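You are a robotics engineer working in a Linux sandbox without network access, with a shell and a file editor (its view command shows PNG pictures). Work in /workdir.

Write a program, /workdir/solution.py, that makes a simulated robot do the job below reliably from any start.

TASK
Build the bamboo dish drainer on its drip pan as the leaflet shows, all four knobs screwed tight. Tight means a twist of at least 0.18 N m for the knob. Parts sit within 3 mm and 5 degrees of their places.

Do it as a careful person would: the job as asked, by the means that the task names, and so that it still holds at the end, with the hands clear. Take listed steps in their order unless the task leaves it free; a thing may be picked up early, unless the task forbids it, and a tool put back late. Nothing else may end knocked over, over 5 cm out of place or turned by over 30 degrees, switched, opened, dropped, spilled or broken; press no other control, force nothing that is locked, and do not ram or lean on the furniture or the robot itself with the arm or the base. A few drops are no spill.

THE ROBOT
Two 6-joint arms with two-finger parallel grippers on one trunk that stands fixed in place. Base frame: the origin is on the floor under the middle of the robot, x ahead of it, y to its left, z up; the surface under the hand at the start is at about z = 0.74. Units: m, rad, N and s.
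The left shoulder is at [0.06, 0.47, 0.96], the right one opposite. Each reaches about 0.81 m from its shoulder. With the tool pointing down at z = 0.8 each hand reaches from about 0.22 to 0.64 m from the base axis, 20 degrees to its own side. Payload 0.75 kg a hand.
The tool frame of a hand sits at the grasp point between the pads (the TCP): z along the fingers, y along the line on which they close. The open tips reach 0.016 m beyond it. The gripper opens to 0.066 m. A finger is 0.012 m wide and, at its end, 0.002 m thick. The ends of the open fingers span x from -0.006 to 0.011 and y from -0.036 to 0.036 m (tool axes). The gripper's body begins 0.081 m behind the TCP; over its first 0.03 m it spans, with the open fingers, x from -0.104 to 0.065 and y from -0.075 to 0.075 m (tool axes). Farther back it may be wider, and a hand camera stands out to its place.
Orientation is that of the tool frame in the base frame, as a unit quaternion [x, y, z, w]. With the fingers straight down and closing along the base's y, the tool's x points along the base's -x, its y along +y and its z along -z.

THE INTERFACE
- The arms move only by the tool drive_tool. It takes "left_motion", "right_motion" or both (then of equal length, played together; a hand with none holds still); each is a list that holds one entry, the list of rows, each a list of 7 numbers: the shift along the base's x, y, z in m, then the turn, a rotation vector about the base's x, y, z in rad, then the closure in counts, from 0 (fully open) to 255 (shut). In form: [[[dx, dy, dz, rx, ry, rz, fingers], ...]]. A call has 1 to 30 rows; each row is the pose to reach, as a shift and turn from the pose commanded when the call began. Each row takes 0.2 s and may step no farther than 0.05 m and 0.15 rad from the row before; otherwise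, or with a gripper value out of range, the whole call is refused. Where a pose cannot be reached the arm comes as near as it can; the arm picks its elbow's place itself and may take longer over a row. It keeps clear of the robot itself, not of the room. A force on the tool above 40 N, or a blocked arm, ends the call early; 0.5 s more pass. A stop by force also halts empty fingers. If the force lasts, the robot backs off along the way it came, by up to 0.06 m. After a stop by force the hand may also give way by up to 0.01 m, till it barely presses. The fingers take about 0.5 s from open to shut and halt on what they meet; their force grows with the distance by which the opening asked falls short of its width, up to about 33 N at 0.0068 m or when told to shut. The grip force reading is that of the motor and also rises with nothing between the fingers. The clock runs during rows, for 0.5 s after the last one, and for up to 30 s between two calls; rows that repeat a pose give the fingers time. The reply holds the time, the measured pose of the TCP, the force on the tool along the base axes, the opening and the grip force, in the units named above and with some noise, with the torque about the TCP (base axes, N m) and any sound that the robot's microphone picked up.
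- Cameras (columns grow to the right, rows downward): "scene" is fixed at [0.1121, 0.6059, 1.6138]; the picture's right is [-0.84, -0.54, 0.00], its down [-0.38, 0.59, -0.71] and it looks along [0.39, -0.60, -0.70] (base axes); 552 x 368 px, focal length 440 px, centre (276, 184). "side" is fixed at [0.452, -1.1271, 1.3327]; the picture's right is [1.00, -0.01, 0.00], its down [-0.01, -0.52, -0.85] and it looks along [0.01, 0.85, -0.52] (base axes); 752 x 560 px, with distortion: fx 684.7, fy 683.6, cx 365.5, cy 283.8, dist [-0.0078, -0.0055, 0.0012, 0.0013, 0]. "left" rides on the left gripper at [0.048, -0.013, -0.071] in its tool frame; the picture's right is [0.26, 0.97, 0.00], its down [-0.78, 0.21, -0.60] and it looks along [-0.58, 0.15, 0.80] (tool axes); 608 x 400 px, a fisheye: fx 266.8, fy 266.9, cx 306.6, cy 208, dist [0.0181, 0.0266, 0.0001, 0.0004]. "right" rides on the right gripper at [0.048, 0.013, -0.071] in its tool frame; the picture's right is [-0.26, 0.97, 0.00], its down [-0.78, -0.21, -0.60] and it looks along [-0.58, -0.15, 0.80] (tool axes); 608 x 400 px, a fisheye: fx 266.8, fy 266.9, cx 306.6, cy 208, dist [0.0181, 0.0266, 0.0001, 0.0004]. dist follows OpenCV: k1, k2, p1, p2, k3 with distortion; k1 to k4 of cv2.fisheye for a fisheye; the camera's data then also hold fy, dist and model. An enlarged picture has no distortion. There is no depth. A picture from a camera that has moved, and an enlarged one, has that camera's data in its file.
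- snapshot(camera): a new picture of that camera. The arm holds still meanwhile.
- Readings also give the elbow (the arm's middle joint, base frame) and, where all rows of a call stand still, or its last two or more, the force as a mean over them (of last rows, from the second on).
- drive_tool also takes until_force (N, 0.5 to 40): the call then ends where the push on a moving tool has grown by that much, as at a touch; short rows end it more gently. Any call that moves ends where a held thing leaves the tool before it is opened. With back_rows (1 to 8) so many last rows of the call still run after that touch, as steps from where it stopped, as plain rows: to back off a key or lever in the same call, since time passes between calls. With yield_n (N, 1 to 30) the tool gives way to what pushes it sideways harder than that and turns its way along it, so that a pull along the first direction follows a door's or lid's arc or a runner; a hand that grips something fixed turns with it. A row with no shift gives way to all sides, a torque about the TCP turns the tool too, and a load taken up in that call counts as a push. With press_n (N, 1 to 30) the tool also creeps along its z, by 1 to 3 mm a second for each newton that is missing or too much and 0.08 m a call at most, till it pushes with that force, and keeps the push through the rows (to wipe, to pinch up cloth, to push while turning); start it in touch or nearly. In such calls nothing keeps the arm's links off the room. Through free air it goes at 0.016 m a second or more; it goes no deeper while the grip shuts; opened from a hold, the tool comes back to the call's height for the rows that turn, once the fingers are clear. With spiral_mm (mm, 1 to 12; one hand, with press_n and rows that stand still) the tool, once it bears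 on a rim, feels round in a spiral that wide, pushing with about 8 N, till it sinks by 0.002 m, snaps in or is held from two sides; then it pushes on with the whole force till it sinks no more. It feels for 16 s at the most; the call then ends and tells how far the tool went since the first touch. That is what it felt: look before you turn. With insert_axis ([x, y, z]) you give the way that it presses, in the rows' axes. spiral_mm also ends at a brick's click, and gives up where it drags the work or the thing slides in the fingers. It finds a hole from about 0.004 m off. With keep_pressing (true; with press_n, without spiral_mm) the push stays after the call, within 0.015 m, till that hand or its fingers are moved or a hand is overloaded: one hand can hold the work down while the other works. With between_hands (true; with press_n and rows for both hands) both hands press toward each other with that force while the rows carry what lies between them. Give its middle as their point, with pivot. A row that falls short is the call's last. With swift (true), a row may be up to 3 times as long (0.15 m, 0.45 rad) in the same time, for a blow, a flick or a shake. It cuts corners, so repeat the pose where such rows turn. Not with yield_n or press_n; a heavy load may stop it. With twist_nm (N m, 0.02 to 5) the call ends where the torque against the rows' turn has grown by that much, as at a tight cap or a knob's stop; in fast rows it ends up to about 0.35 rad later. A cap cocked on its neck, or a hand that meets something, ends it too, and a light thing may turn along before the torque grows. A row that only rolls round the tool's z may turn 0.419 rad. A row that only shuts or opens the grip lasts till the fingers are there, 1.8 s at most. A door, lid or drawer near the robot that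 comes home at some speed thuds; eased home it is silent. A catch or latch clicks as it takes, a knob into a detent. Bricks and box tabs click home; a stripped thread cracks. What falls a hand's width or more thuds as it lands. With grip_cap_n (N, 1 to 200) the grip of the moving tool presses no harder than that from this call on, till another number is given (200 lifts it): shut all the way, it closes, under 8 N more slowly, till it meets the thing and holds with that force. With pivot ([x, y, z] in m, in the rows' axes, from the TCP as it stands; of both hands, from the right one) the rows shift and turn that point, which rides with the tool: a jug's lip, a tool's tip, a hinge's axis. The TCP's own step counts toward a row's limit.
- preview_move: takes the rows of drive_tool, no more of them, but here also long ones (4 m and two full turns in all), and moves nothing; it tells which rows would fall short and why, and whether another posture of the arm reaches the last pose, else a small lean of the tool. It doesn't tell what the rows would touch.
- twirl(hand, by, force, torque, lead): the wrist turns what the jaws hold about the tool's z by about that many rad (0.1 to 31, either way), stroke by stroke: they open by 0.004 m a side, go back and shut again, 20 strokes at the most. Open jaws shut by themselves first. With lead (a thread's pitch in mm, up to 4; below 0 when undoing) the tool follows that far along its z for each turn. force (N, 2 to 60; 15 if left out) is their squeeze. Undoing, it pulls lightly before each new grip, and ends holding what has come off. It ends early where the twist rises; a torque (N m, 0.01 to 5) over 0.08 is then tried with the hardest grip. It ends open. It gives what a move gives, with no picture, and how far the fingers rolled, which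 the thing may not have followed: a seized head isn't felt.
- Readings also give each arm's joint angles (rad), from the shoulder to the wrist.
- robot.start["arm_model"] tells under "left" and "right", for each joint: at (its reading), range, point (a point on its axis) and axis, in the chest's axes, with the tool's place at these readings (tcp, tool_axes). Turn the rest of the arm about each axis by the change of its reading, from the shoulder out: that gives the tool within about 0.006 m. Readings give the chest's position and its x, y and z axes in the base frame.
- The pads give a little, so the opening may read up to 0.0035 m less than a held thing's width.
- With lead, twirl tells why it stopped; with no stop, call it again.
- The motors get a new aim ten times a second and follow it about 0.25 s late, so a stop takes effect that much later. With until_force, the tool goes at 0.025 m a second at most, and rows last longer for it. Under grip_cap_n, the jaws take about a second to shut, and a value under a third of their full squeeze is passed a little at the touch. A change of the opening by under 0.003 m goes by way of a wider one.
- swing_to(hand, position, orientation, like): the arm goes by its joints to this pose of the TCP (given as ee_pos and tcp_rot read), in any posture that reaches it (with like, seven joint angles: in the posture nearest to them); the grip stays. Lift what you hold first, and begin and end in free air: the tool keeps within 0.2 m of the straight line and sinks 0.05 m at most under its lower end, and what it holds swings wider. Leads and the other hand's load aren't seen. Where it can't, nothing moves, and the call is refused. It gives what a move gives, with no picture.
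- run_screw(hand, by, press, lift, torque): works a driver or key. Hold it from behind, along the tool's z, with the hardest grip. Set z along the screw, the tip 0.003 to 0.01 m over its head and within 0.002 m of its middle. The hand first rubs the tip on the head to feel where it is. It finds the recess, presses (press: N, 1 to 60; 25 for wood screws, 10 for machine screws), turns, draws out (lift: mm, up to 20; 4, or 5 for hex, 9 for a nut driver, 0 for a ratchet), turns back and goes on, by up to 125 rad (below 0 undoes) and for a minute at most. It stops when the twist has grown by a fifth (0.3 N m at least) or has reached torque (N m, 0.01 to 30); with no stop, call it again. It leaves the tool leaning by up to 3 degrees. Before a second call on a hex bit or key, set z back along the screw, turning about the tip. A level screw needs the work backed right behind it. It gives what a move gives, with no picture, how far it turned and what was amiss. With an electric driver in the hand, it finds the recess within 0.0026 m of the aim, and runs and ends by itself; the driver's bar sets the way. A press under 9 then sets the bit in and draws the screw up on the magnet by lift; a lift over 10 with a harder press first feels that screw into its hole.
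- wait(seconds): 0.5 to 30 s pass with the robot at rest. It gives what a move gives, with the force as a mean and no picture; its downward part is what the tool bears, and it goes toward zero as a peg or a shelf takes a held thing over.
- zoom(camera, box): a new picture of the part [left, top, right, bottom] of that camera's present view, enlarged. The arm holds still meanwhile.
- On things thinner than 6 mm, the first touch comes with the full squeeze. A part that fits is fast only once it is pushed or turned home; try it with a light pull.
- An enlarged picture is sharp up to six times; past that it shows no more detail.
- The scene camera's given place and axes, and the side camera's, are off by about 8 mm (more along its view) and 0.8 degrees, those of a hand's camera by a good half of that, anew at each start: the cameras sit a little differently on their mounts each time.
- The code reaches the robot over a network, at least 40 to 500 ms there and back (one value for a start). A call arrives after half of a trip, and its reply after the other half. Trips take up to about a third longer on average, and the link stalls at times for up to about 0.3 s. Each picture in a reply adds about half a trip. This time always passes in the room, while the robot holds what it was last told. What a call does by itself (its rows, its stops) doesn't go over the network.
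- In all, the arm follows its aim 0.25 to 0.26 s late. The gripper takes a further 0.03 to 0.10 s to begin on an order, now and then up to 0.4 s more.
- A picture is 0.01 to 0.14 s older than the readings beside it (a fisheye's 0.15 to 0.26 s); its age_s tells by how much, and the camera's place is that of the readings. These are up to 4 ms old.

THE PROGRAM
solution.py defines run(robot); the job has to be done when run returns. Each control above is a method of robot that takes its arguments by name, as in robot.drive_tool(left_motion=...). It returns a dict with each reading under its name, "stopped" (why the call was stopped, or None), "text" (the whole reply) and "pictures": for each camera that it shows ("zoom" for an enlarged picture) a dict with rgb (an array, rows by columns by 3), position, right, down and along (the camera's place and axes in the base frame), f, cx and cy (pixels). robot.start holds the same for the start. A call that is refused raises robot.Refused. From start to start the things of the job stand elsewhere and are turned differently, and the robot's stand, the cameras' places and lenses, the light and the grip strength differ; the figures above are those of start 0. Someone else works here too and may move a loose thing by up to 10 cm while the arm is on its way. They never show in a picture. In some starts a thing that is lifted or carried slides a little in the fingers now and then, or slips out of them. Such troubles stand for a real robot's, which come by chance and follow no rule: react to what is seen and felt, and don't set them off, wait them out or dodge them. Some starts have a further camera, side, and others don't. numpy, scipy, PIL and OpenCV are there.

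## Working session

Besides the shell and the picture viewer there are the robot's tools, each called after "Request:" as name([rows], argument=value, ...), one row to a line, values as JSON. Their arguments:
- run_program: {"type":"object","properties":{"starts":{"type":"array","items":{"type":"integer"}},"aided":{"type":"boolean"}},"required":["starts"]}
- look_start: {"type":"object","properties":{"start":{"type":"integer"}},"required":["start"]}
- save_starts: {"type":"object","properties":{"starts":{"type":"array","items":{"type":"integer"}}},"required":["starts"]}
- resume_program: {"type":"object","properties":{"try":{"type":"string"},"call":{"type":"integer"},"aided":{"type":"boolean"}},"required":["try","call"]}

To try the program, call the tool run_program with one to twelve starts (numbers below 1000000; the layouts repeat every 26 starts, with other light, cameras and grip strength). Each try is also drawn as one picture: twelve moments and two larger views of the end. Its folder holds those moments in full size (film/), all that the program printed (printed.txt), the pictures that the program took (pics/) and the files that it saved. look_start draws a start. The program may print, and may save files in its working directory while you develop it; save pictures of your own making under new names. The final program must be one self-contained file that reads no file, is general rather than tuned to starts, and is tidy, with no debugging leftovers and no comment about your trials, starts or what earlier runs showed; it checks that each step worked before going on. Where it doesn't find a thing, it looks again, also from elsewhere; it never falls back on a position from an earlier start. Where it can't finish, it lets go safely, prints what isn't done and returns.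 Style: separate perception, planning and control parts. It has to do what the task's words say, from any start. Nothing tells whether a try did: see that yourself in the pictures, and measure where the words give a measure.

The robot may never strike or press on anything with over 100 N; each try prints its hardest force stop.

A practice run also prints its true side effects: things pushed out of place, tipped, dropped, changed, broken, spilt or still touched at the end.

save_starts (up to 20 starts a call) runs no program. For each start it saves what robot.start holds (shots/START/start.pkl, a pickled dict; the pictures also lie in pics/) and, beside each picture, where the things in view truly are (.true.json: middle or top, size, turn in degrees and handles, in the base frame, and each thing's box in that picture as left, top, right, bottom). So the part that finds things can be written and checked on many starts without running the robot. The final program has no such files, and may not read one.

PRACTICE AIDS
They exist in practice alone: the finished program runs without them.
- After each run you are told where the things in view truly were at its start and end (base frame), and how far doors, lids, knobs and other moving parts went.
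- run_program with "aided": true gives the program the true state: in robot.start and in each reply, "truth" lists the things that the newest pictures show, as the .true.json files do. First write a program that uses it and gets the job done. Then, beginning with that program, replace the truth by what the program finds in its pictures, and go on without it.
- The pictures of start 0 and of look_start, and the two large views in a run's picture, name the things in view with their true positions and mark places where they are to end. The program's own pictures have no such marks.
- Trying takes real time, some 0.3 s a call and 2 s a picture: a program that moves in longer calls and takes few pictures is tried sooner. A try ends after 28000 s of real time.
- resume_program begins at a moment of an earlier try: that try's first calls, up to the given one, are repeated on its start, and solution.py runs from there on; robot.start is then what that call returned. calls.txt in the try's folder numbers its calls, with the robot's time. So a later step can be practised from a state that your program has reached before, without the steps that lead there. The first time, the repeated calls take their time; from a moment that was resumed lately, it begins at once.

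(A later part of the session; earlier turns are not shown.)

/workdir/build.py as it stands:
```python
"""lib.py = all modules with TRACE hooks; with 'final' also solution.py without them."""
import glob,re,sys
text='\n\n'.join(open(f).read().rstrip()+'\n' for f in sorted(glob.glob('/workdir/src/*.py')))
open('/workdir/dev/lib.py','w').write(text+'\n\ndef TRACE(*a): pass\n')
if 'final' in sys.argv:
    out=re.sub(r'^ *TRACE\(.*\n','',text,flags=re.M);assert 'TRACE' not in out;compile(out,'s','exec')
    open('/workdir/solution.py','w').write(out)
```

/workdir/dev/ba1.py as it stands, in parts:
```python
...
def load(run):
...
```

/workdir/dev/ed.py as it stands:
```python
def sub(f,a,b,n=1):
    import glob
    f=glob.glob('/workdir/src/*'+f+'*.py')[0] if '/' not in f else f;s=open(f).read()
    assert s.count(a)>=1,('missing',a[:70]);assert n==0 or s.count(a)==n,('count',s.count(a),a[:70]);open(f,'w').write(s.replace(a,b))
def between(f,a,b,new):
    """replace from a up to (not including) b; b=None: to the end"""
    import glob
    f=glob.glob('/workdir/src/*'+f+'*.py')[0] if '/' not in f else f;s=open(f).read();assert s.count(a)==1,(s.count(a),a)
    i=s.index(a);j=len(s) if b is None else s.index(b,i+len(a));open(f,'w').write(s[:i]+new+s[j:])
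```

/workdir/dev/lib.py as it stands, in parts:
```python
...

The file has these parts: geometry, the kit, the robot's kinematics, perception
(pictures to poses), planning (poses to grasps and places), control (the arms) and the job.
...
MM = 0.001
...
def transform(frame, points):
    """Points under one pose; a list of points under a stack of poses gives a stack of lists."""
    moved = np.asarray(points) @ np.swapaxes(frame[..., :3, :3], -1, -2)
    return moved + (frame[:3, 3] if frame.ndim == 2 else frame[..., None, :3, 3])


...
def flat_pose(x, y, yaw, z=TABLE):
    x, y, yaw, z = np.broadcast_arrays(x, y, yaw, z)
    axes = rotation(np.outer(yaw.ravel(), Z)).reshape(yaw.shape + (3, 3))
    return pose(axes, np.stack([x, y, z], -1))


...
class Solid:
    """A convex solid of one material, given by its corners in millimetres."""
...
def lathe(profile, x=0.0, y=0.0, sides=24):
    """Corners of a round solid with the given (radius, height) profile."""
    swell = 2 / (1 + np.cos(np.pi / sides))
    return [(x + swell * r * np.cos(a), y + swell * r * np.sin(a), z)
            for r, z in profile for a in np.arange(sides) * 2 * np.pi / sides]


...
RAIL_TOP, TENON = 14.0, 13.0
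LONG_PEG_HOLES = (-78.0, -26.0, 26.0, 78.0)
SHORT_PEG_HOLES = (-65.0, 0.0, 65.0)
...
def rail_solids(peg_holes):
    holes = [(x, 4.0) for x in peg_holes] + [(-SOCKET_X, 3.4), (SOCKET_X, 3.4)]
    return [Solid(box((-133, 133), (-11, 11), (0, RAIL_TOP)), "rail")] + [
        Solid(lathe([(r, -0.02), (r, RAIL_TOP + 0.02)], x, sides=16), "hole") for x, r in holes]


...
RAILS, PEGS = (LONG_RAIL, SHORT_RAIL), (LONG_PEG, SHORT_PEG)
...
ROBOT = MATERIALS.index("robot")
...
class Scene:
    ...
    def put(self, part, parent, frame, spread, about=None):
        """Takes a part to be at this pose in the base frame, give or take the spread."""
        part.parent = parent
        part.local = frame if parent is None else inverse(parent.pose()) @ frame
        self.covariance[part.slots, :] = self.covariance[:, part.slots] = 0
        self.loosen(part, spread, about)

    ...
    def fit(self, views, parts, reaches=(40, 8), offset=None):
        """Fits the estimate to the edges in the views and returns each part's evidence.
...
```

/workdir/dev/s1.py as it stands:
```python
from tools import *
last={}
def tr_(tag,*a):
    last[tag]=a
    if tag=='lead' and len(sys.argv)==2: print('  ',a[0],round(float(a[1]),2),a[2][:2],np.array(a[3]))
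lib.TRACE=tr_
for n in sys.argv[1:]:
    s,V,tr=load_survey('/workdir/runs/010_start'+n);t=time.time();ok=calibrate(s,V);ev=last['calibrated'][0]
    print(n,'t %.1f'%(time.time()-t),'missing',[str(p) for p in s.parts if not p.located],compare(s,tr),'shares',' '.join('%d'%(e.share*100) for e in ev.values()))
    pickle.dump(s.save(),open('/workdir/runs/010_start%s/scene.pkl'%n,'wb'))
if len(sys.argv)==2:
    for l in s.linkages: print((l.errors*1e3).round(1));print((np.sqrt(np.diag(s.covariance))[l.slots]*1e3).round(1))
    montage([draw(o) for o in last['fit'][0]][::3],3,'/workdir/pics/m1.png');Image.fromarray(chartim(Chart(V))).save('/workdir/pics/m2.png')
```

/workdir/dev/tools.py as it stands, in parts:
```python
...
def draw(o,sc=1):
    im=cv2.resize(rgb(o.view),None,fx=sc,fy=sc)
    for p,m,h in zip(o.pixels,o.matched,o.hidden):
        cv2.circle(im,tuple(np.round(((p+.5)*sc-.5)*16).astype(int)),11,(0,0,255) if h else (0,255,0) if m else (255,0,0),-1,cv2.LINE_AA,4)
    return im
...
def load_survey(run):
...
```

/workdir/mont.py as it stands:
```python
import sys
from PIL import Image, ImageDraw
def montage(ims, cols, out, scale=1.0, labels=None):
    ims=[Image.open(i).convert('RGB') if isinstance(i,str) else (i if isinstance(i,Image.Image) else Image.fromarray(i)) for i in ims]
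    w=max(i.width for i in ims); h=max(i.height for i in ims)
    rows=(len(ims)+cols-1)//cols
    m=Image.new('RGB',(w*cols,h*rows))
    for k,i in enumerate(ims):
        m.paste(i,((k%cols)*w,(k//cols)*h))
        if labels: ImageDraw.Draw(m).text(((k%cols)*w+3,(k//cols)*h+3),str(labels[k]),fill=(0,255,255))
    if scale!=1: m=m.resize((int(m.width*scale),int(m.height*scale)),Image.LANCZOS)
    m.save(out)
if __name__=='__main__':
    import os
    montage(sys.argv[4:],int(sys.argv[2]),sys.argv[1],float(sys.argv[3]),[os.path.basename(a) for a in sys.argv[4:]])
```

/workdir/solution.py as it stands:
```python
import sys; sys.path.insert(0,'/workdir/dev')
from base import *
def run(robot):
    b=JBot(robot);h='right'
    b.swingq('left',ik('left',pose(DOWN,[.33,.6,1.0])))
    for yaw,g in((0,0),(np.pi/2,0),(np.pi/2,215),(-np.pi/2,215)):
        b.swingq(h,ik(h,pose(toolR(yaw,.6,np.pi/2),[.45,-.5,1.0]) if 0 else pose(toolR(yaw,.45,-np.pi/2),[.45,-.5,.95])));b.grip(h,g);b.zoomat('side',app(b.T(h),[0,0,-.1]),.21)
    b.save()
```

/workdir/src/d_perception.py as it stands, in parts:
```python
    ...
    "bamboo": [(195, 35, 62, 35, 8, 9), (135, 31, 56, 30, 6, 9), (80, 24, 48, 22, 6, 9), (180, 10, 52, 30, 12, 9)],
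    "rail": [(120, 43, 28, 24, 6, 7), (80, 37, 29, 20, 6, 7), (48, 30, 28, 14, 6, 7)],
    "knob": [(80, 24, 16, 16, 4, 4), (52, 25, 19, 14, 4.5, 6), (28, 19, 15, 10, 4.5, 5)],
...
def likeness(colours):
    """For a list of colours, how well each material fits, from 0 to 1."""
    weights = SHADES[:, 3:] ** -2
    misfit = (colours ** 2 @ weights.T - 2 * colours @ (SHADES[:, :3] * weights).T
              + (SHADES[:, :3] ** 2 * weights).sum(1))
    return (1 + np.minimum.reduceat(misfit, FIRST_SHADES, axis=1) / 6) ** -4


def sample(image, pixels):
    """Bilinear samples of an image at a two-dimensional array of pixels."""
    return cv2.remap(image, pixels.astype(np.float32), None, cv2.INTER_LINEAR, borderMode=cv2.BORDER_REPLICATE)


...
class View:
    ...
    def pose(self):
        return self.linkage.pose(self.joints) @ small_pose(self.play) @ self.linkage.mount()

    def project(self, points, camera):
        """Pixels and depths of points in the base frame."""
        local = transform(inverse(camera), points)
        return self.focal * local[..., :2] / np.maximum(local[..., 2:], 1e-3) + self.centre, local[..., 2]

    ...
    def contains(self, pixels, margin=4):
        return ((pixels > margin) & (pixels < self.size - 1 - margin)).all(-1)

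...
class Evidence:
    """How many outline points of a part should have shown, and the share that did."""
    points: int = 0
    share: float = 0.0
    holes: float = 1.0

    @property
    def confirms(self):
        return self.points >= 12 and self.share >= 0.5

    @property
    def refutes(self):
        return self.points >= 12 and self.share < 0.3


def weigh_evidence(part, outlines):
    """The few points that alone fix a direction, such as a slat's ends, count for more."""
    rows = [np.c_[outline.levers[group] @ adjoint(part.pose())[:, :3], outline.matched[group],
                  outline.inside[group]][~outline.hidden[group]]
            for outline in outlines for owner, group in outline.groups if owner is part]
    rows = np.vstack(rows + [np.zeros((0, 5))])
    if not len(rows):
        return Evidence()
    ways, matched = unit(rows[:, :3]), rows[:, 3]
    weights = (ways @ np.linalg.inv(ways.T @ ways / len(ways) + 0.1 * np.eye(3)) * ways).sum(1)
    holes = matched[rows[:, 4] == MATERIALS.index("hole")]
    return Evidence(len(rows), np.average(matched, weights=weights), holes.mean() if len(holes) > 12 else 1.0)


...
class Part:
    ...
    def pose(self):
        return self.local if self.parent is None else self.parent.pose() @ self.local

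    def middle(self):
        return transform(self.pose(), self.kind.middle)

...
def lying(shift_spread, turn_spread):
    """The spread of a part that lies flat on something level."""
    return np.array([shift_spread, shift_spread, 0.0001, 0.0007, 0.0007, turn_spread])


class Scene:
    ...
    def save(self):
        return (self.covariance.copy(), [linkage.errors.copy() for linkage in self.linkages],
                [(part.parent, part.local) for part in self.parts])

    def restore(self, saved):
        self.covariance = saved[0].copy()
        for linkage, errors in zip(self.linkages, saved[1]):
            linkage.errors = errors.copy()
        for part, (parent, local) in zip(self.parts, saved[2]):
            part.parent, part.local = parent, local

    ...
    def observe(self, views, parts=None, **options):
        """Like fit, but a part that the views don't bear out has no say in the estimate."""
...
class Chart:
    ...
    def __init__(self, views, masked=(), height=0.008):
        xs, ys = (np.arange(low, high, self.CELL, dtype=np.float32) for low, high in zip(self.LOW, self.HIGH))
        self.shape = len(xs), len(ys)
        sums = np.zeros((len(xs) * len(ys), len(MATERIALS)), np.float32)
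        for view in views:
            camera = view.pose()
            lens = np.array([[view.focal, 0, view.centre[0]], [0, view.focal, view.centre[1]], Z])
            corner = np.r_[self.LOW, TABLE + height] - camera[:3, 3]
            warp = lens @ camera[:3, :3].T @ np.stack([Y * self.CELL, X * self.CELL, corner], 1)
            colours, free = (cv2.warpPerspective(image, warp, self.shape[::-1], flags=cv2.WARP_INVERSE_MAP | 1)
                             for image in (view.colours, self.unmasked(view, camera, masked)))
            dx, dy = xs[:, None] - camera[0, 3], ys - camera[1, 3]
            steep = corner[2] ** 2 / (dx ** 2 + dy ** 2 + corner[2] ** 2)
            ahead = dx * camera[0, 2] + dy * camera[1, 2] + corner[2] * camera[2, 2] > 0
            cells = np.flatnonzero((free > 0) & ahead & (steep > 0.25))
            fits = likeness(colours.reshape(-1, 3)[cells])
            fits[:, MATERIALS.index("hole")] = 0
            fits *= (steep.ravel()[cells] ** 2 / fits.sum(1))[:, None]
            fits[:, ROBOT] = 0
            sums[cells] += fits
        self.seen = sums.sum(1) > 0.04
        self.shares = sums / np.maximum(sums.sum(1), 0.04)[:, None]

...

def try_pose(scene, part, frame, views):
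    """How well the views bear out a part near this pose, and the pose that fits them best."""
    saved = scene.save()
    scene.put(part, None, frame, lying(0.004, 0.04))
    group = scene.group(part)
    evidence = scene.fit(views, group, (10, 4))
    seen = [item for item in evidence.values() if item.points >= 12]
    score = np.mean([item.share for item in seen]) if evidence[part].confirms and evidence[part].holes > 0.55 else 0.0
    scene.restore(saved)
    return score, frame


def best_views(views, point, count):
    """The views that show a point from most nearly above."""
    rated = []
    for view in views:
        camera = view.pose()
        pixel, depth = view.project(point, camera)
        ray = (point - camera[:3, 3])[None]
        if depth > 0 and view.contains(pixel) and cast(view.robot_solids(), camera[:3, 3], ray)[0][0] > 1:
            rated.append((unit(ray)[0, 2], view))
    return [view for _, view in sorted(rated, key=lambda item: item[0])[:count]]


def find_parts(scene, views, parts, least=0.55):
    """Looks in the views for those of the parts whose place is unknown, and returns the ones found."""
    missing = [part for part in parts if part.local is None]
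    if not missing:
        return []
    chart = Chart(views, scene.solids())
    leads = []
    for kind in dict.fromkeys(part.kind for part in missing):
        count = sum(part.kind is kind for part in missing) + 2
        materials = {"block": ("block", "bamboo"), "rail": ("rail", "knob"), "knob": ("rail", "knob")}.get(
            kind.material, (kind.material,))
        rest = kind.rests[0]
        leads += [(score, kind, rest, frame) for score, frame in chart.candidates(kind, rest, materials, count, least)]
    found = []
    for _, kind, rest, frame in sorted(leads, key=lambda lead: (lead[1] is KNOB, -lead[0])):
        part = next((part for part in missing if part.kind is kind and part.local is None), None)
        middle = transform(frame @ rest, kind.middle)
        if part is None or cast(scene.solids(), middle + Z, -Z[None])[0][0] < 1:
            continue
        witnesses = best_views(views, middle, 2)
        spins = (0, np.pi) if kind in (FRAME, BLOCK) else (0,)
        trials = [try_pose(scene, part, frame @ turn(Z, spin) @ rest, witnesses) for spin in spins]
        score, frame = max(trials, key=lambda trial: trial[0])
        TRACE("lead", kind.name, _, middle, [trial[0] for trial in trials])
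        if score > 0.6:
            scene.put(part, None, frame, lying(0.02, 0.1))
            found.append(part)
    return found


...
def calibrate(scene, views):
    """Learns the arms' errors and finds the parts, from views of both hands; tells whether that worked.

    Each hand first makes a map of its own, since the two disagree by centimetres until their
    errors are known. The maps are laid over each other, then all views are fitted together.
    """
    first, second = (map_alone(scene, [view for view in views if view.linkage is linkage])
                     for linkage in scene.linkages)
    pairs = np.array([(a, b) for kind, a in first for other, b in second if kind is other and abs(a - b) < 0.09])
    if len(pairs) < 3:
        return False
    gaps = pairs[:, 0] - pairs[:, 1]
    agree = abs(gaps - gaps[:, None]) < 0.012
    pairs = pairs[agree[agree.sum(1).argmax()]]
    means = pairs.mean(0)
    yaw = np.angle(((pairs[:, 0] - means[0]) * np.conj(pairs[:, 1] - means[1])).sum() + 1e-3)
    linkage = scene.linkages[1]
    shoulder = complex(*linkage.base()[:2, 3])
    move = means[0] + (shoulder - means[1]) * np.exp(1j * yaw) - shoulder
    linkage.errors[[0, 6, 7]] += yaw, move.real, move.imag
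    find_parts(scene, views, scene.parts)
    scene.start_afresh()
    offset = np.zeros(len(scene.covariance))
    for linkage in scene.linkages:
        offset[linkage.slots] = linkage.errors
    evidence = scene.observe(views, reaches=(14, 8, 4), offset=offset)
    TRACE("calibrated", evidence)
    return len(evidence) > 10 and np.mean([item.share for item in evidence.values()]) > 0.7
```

View /workdir/pics/m2.png

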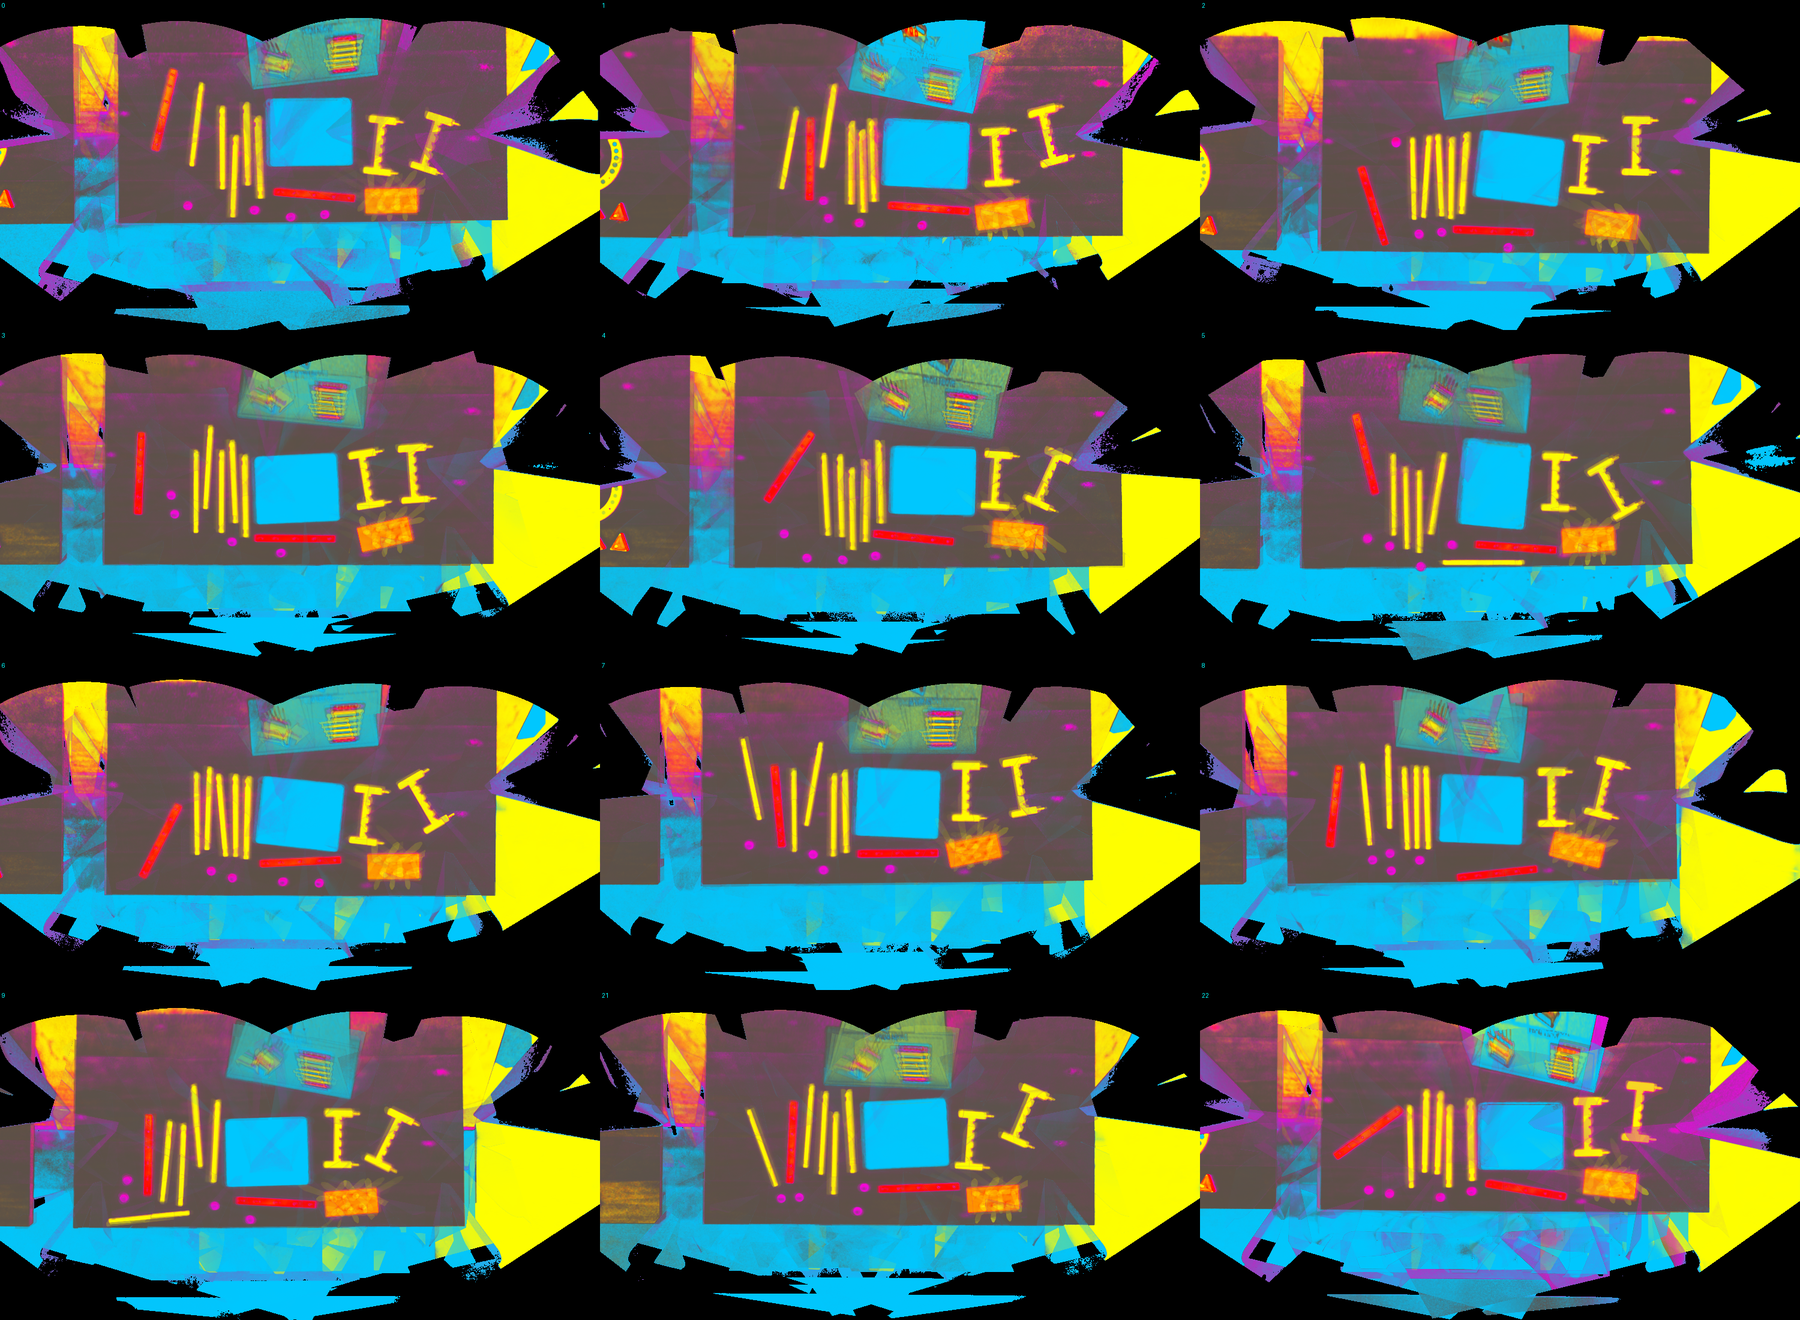

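```bash
cd /workdir; cat > dev/s3.py <<'E'
from tools import *
ims=[];last={}
lib.TRACE=lambda t,*a:last.__setitem__(t,a)
for n,name in (('0','four'),('1','four'),('22','four'),('22','three')):
    s,V,tr=load_survey('/workdir/runs/010_start'+n);s.restore(pickle.load(open('/workdir/runs/010_start%s/scene.pkl'%n,'rb')))
    for p in s.parts[-7:]: p.parent=s.block
    t=[t for t in tr if name in t['name']][0];p=[p for p in s.parts if name in str(p)][0]
    s.put(p,None,flat_pose(*t['centre'][:2],np.radians(t['yaw'])),lying(.005,.04));print(s.fit(best_views(V,p.middle(),2),[p],(10,4)).values())
    for o in last['fit'][0]:
        c=np.clip(o.pixels.mean(0).astype(int)*2,200,1016);ims.append(draw(o,2)[c[1]-200:c[1]+200,c[0]-200:c[0]+200])
        k=o.inside==6;print(o.hidden[k].mean(),o.matched[k].mean(),sample(o.view.colours,(o.pixels-2*o.normals)[None,k])[0].mean(0))
montage(ims,4,'/workdir/pics/m1.png')
E
python3 dev/s3.py
```

```text
dict_values([Evidence(points=104, share=np.float64(0.7507687816572194), holes=np.float64(0.717948717948718))])
0.0 0.9310344827586207 [32.743 24.692 18.26 ]
0.0 0.1 [41.268 33.145 21.342]
dict_values([Evidence(points=167, share=np.float64(0.9362223174591427), holes=np.float64(0.8775510204081632))])
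0.0 0.875 [30.767 19.961 16.745]
0.0 0.88 [37.675 25.736 20.905]
dict_values([Evidence(points=177, share=np.float64(0.9421060701993468), holes=np.float64(0.8936170212765957))])
0.0 1.0 [22.497 21.816 10.326]
0.0 0.7058823529411765 [37.584 31.916 19.399]
dict_values([Evidence(points=178, share=np.float64(0.817539044143233), holes=np.float64(0.525))])
0.0 0.45454545454545453 [40.733 26.889 19.659]
0.0 0.6111111111111112 [31.709 25.755 11.619]
```

View /workdir/pics/m1.png

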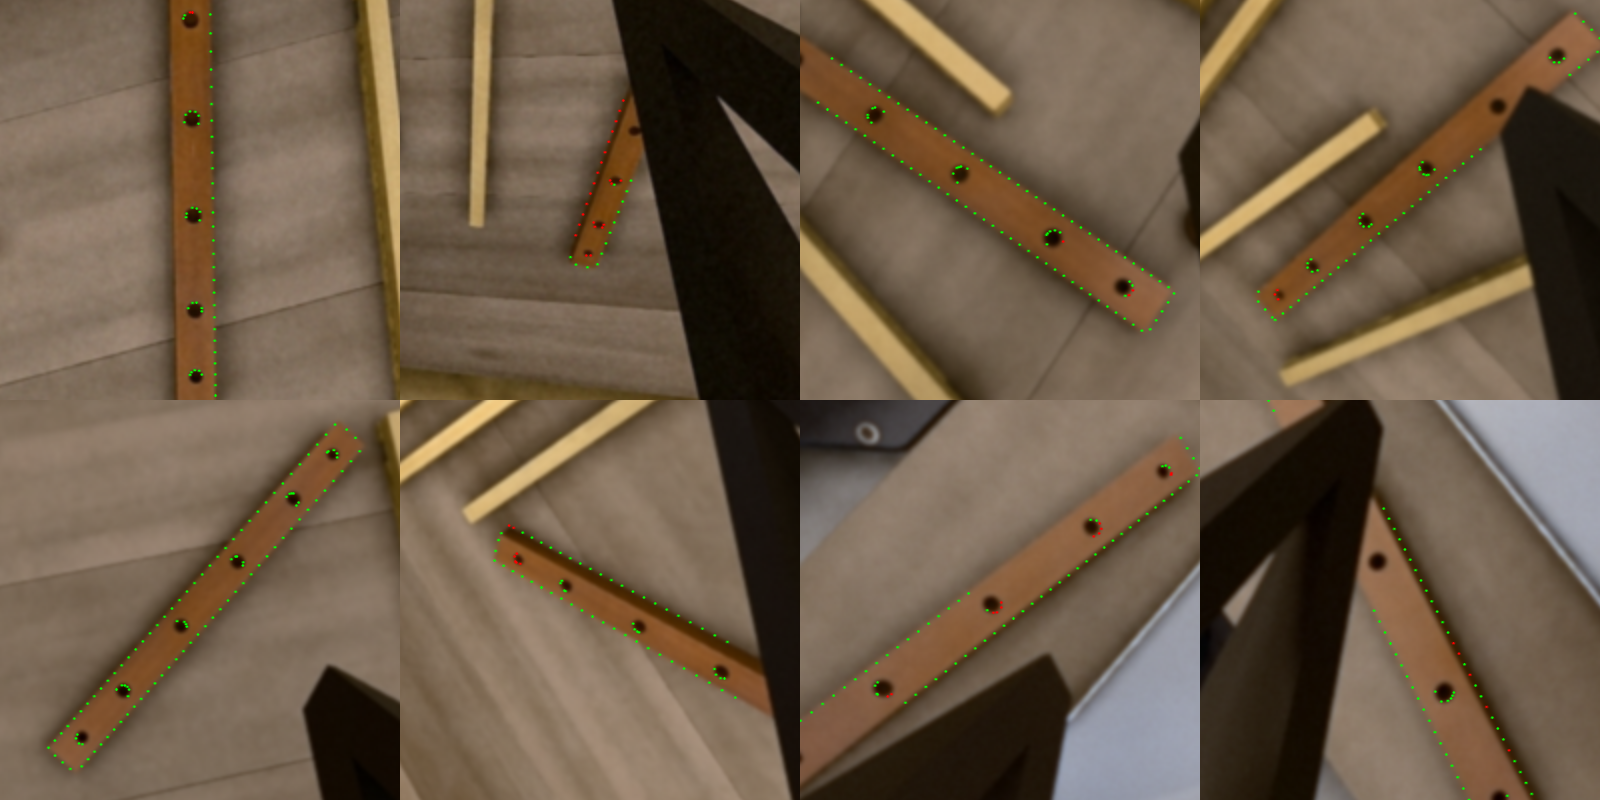

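```bash
cd /workdir/dev; python3 - <<'E'
from ed import *
sub('kit','''Solid(lathe([(r, -0.02), (r, RAIL_TOP + 0.02)], x, sides=16), "hole") for x, r in holes]''','''Solid(lathe([(r, z - 0.02), (r, z + 0.02)], x, sides=16), "hole") for x, r in holes for z in (0, RAIL_TOP)]''')
sub('perception','''    holes: float = 1.0
''','')
between('perception','    rows = [np.c_[outline.levers[group] @ adjoint','    if not len(rows):','''    rows = [np.c_[outline.levers[group, :3], outline.matched[group]][~outline.hidden[group]]
            for outline in outlines for owner, group in outline.groups if owner is part]
    rows = np.vstack(rows + [np.zeros((0, 4))])
''')
between('perception','    holes = matched[rows','\n\n\n','''    return Evidence(len(rows), np.average(matched, weights=weights))''')
between('perception','def try_pose(','def best_views','''def rail_kind(frame, views):
    """Which of the two rails has its peg holes where the views are darker."""
    lightness = np.zeros(2)
    for view in views:
        for index, holes in enumerate((LONG_PEG_HOLES, SHORT_PEG_HOLES)):
            pixels, _ = view.project(transform(frame, [np.array([x, 0, RAIL_TOP]) * MM for x in holes]), view.pose())
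            colours = sample(view.colours, pixels[None])[0]
            shown = view.contains(pixels) & (likeness(colours).argmax(1) != ROBOT)
            lightness[index] += (colours[shown, 0] - 65).sum()
    return RAILS[lightness.argmin()]


def try_pose(scene, part, frame, views):
    """How well the views bear out a part near this pose, and the pose that fits them best."""
    saved = scene.save()
    scene.put(part, None, frame, lying(0.004, 0.04))
    evidence = scene.fit(views, scene.group(part), (10, 4))
    frame = part.pose()
    plausible = evidence[part].confirms and (part.kind not in RAILS or rail_kind(frame, views) is part.kind)
    scene.restore(saved)
    return np.mean([item.share for item in evidence.values() if item.points >= 12]) if plausible else 0.0, frame


''')
sub('perception','''            found.append(part)
    return found
''','''            found.append(part)
    return found and found + find_parts(scene, views, missing, least)
''')
sub('perception','''    evidence = scene.observe(views, reaches=(14, 8, 4), offset=offset)
''','''    evidence = scene.observe(views, reaches=(14, 8, 4), offset=offset)
    late = find_parts(scene, views, scene.parts)
    evidence.update(scene.observe(views, late, reaches=(8, 4)))
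''')
E
cd ..; python3 build.py; (python3 dev/s1.py 0 1 4 5 & python3 dev/s1.py  9 21 ; wait);python3 dev/s1.py 22 | tail -24
```

```text
9 t 12.9 missing [] mean [-2.8  2.7  0.1] maxdev 2.6 shares 89 99 84 92 94 93 92 81 90 86 86 72 91 74 77 96 98 94 95 94 89 90
21 t 10.2 missing [] mean [ 4.5 -3.9  0.1] maxdev 4.3 shares 64 90 82 89 97 93 84 86 87 87 87 68 71 90 81 91 90 94 97 85 77 86
0 t 12.8 missing ['four-peg rail'] mean [1.1 5.6 0.1] maxdev 3.7 shares 93 89 94 93 92 85 89 87 88 87 71 90 89 81 93 90 92 92 90 89 93
1 t 11.8 missing ['four-peg rail'] mean [0.4 4.6 0.1] maxdev 1.2 shares 93 97 88 83 88 85 85 78 74 77 88 62 64 73 89 92 93 90 77 73 85
4 t 11.4 missing [] mean [-5.5 -6.1  0.1] maxdev 3.2 shares 89 100 89 93 94 92 91 91 87 88 87 70 79 85 74 92 92 92 95 93 93 90
5 t 13.6 missing [] mean [-0.5  7.8  0.1] maxdev 5.2 shares 70 99 76 89 92 92 89 82 76 81 87 70 76 63 91 94 96 93 90 81 92 71
   peg block 0.59 [ 0.254 -0.254] [0. 0.]
   four-peg rail 0.66 [0.596 0.384] [0.]
   four-peg rail 0.61 [0.56 0.44] [0.]
   slat 0.61 [0.576 0.128] [0.]
   slat 0.85 [0.568 0.2  ] [0.853]
   slat 0.83 [0.62  0.152] [1.]
   end frame 0.8 [ 0.639 -0.4  ] [0.68 0.  ]
   peg block 0.8 [ 0.45  -0.466] [0.239 0.907]
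   slat 0.79 [0.568 0.072] [0.779]
   drip pan 0.79 [ 0.604 -0.168] [0.954]
   four-peg rail 0.78 [ 0.428 -0.184] [0.]
   three-peg rail 0.78 [ 0.428 -0.184] [0.787]
   slat 0.77 [0.612 0.108] [0.96]
   end frame 0.75 [ 0.688 -0.568] [0.744 0.   ]
   slat 0.6 [0.592 0.   ] [0.706]
   knob 0.87 [ 0.422 -0.006] [0.72]
   knob 0.84 [0.422 0.338] [1.]
   knob 0.81 [0.41  0.266] [1.]
   knob 0.8 [0.402 0.098] [1.]
22 t 13.5 missing ['four-peg rail'] mean [-2.  -5.4  0.1] maxdev 4.1 shares 89 91 85 70 72 74 77 74 76 73 63 90 87 75 89 84 92 97 90 90 90
[ -8.4  -1.1   1.7  -0.   18.5 -10.2   1.6  -0.3  -0.5  -4.4   2.4  -0.   -2.8  -0.9  -3.7   0.4  -0.2  -0. ]
[4.7 2.2 1.5 0.8 0.9 6.1 3.3 2.6 1.1 0.8 1.3 0.1 0.4 0.4 1.  0.6 3.6 4.8]
[  3.5   5.4  -8.  -54.9 -34.3  -0.3  -3.6   2.6   0.8  -1.8   2.4   0.   -2.    0.7  -0.6   2.    2.7   2.2]
[4.8 3.5 2.6 1.1 1.  6.2 3.4 2.6 1.4 1.3 1.6 0.1 0.4 0.5 1.3 0.8 3.6 4.8]Traceback (most recent call last):
  File "/workdir/dev/s1.py", line 13, in <module>
    montage([draw(o) for o in last['fit'][0]][::3],3,'/workdir/pics/m1.png');Image.fromarray(chartim(Chart(V))).save('/workdir/pics/m2.png')
    ~~~~~~~^^^^^^^^^^^^^^^^^^^^^^^^^^^^^^^^^^^^^^^^^^^^^^^^^^^^^^^^^^^^^^^^^
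  File "/workdir/mont.py", line 5, in montage
    w=max(i.width for i in ims); h=max(i.height for i in ims)
ValueError: max() iterable argument is empty
```

View /workdir/pics/m1.png

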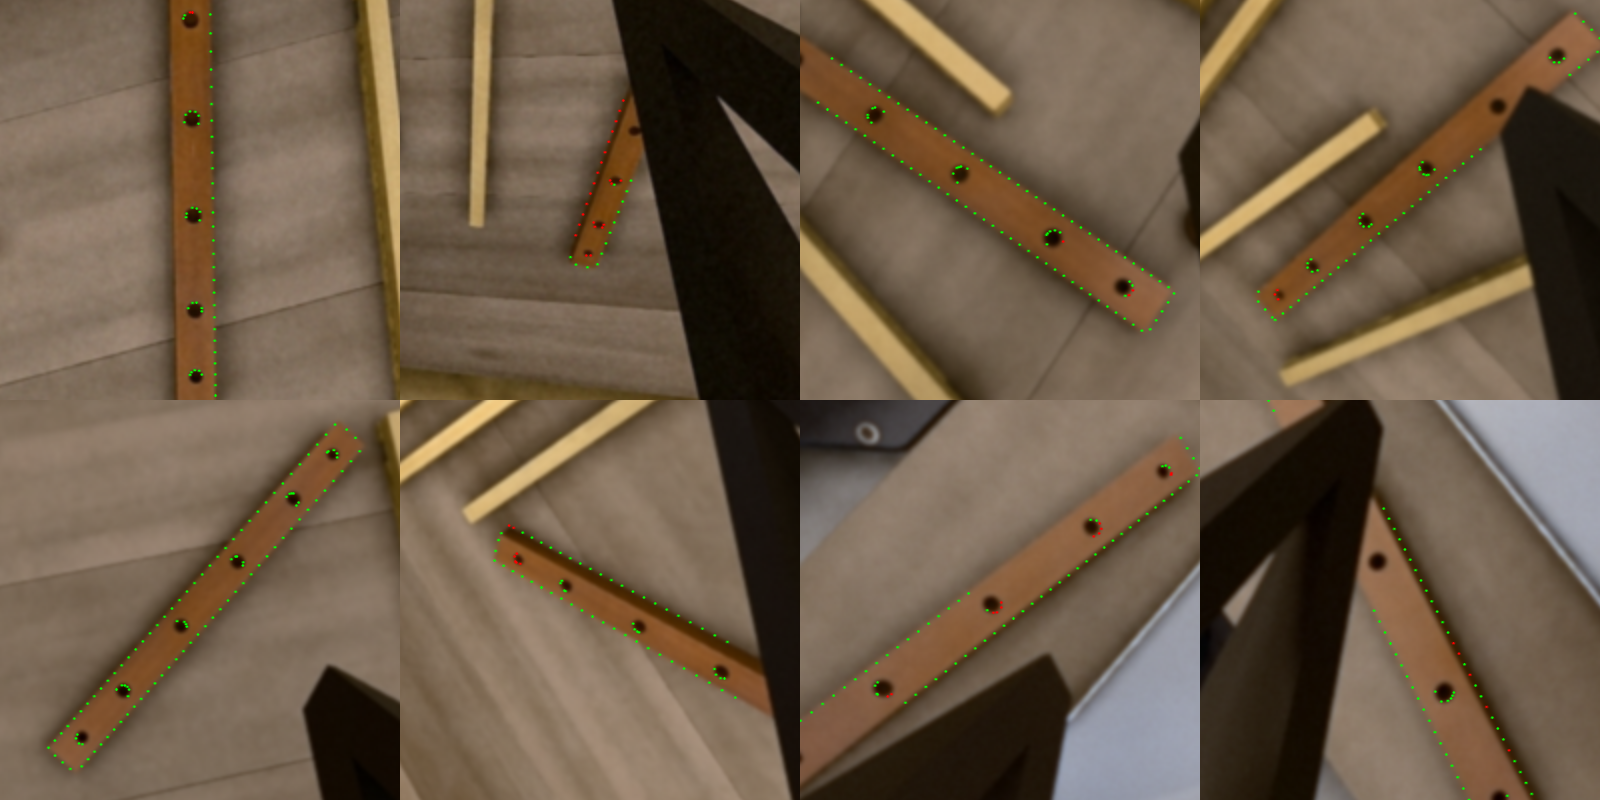

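```bash
cd /workdir/dev; python3 - <<'E'
from ed import *
sub('perception','fits = likeness(colours.reshape(-1, 3)[cells])\n','fits = likeness(colours.reshape(-1, 3)[cells]) ** 3 + 1e-30\n')
sub('perception','''    evidence.update(scene.observe(views, late, reaches=(8, 4)))''','''    if late:
        evidence.update(scene.observe(views, late, reaches=(8, 4)))''')
E
cd ..; python3 build.py; (python3 dev/s1.py 0 1 & python3 dev/s1.py 22 | tail -20; wait)
```

```text
   peg block 0.84 [ 0.446 -0.458] [0.249 0.918]
   slat 0.83 [0.6   0.116] [0.908]
   end frame 0.83 [ 0.635 -0.392] [0.688 0.   ]
   drip pan 0.81 [ 0.596 -0.156] [0.954]
   slat 0.8 [0.56  0.084] [0.801]
   end frame 0.76 [ 0.688 -0.56 ] [0.749 0.   ]
   slat 0.68 [0.576 0.008] [0.726]
   four-peg rail 0.63 [0.58  0.372] [0.]
   knob 0.99 [0.406 0.346] [1.]
   knob 0.99 [0.41  0.002] [0.721]
   knob 0.96 [0.394 0.274] [1.]
   knob 0.92 [0.39  0.106] [1.]
   four-peg rail 0.63 [0.58  0.372] [0.]
   four-peg rail 0.62 [0.6  0.36] [0.]
   four-peg rail 0.56 [ 0.612 -0.808] [0.]
22 t 14.6 missing ['four-peg rail'] mean [-3.5 -2.3  0.1] maxdev 3.0 shares 89 91 84 70 71 74 77 78 75 72 88 64 87 72 89 86 92 97 90 89 90
[ -5.3  -0.7   1.6  -0.1  18.5 -10.    0.7   1.3  -0.5  -4.4   2.1  -0.   -2.7  -0.9  -3.7   0.5  -0.2  -0.1]
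[4.7 2.2 1.5 0.8 0.9 6.1 3.3 2.6 1.1 0.8 1.3 0.1 0.4 0.4 1.  0.6 3.6 4.8]
[  6.5   4.5  -7.1 -55.1 -34.7  -0.1  -7.    4.2   0.1  -2.2   2.4   0.   -2.    0.5  -0.9   1.5   2.9   2.3]
[4.8 3.6 2.6 1.1 1.  6.2 3.3 2.6 1.4 1.3 1.6 0.1 0.4 0.5 1.3 0.8 3.6 4.8]
0 t 14.7 missing ['four-peg rail', 'end frame'] mean [ 0.6 14.6  0.1] maxdev 160.7 shares 93 88 94 94 84 89 88 89 86 68 88 89 79 93 91 92 92 90 89 93
1 t 13.1 missing ['four-peg rail'] mean [-0.6  5.9  0.1] maxdev 2.5 shares 94 97 89 83 88 85 83 73 79 78 89 62 61 72 90 92 93 90 75 73 85Traceback (most recent call last):
  File "/workdir/dev/s1.py", line 13, in <module>
    montage([draw(o) for o in last['fit'][0]][::3],3,'/workdir/pics/m1.png');Image.fromarray(chartim(Chart(V))).save('/workdir/pics/m2.png')
    ~~~~~~~^^^^^^^^^^^^^^^^^^^^^^^^^^^^^^^^^^^^^^^^^^^^^^^^^^^^^^^^^^^^^^^^^
  File "/workdir/mont.py", line 5, in montage
    w=max(i.width for i in ims); h=max(i.height for i in ims)
ValueError: max() iterable argument is empty
```

View /workdir/pics/m1.png

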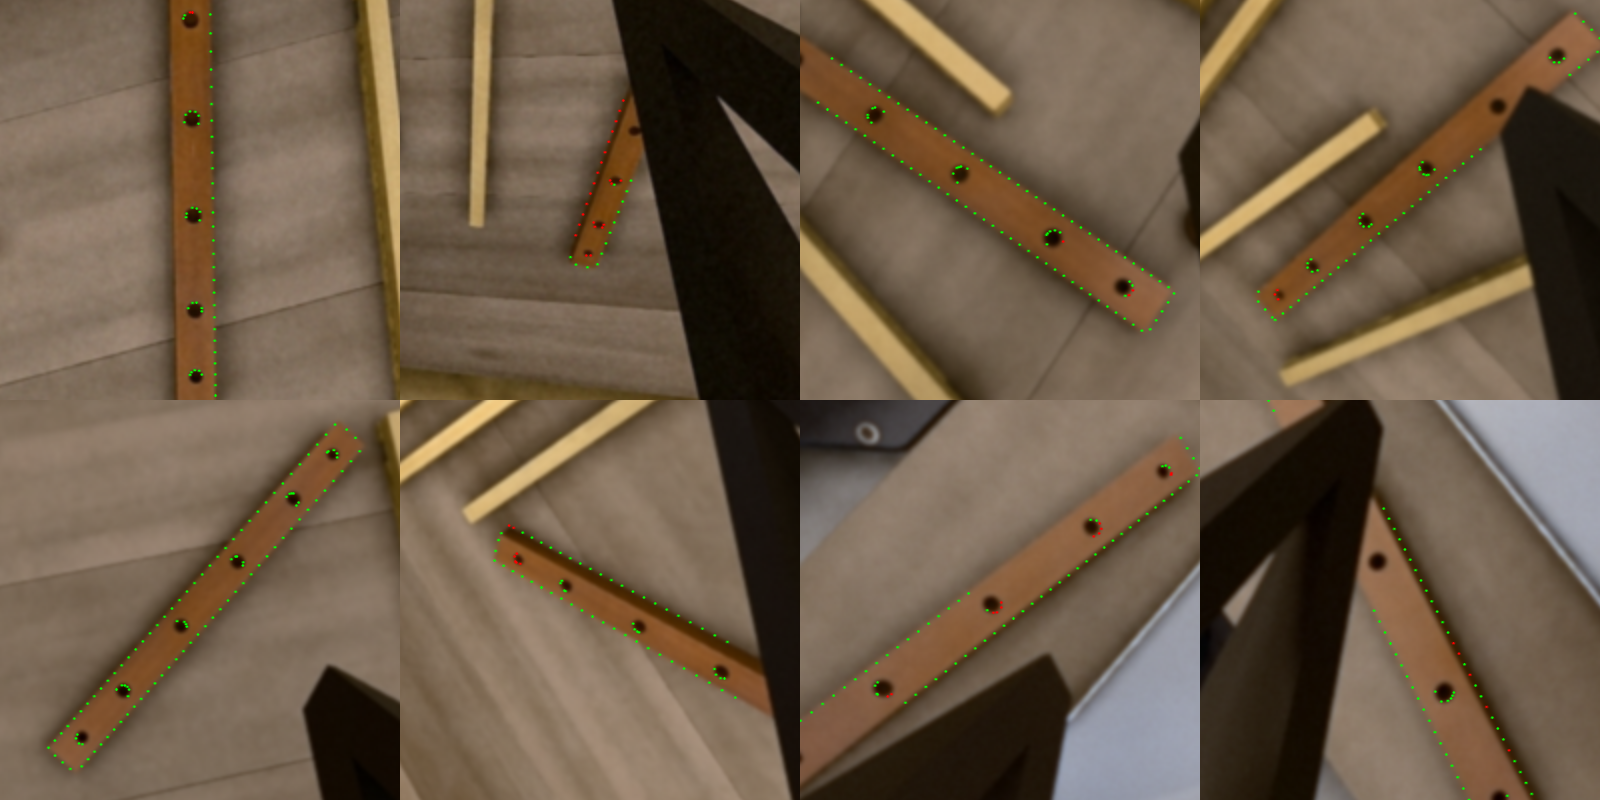

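```bash
cd /workdir/dev; python3 - <<'E'
from ed import *
sub('perception','(120, 43, 28, 24, 6, 7), (80, 37, 29, 20, 6, 7),','(120, 42, 26, 24, 6, 7), (88, 44, 36, 20, 7, 8),')
sub('perception','"rail": ("rail", "knob")','"rail": ("rail", "knob", "block")')
sub('/workdir/dev/s1.py',"    last[tag]=a\n","    last[tag]=a\n    if tag=='calibrated': last['final']=last['fit']\n")
sub('/workdir/dev/s1.py',"last['fit'][0]][::3]","last['final'][0]][:6]")
E
cd ..; python3 build.py; (python3 dev/s1.py 0 1 & python3 dev/s1.py 22 | tail -5; wait)
```

```text
22 t 12.3 missing [] mean [-3.5 -3.2  0.1] maxdev 4.1 shares 90 90 85 85 70 71 75 77 76 74 73 84 64 87 75 89 91 94 96 90 90 90
[ -6.2  -3.7   3.3   0.1  18.4 -10.6   0.6   0.4  -0.7  -3.5   3.   -0.   -3.1  -1.   -3.4   0.4   0.4   0.5]
[4.7 2.1 1.5 0.8 0.9 6.1 3.3 2.6 1.1 0.8 1.3 0.1 0.4 0.4 1.  0.6 3.6 4.8]
[  6.2   2.   -5.  -54.8 -34.6  -0.1  -6.5   3.9  -0.6  -3.9   2.6   0.   -2.3   0.   -0.7   0.4   3.6   2.9]
[4.7 2.8 2.1 1.  0.9 6.1 3.3 2.6 1.3 1.1 1.4 0.1 0.4 0.5 1.2 0.7 3.6 4.8]
0 t 12.7 missing ['end frame'] mean [ 0.7 13.   0.1] maxdev 161.3 shares 93 88 80 94 93 85 88 87 88 86 69 86 91 81 93 91 92 92 90 89 91
1 t 9.9 missing [] mean [0.5 4.8 0.1] maxdev 2.4 shares 94 97 78 88 84 88 83 79 74 86 77 89 60 62 78 90 92 95 93 75 73 85
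```

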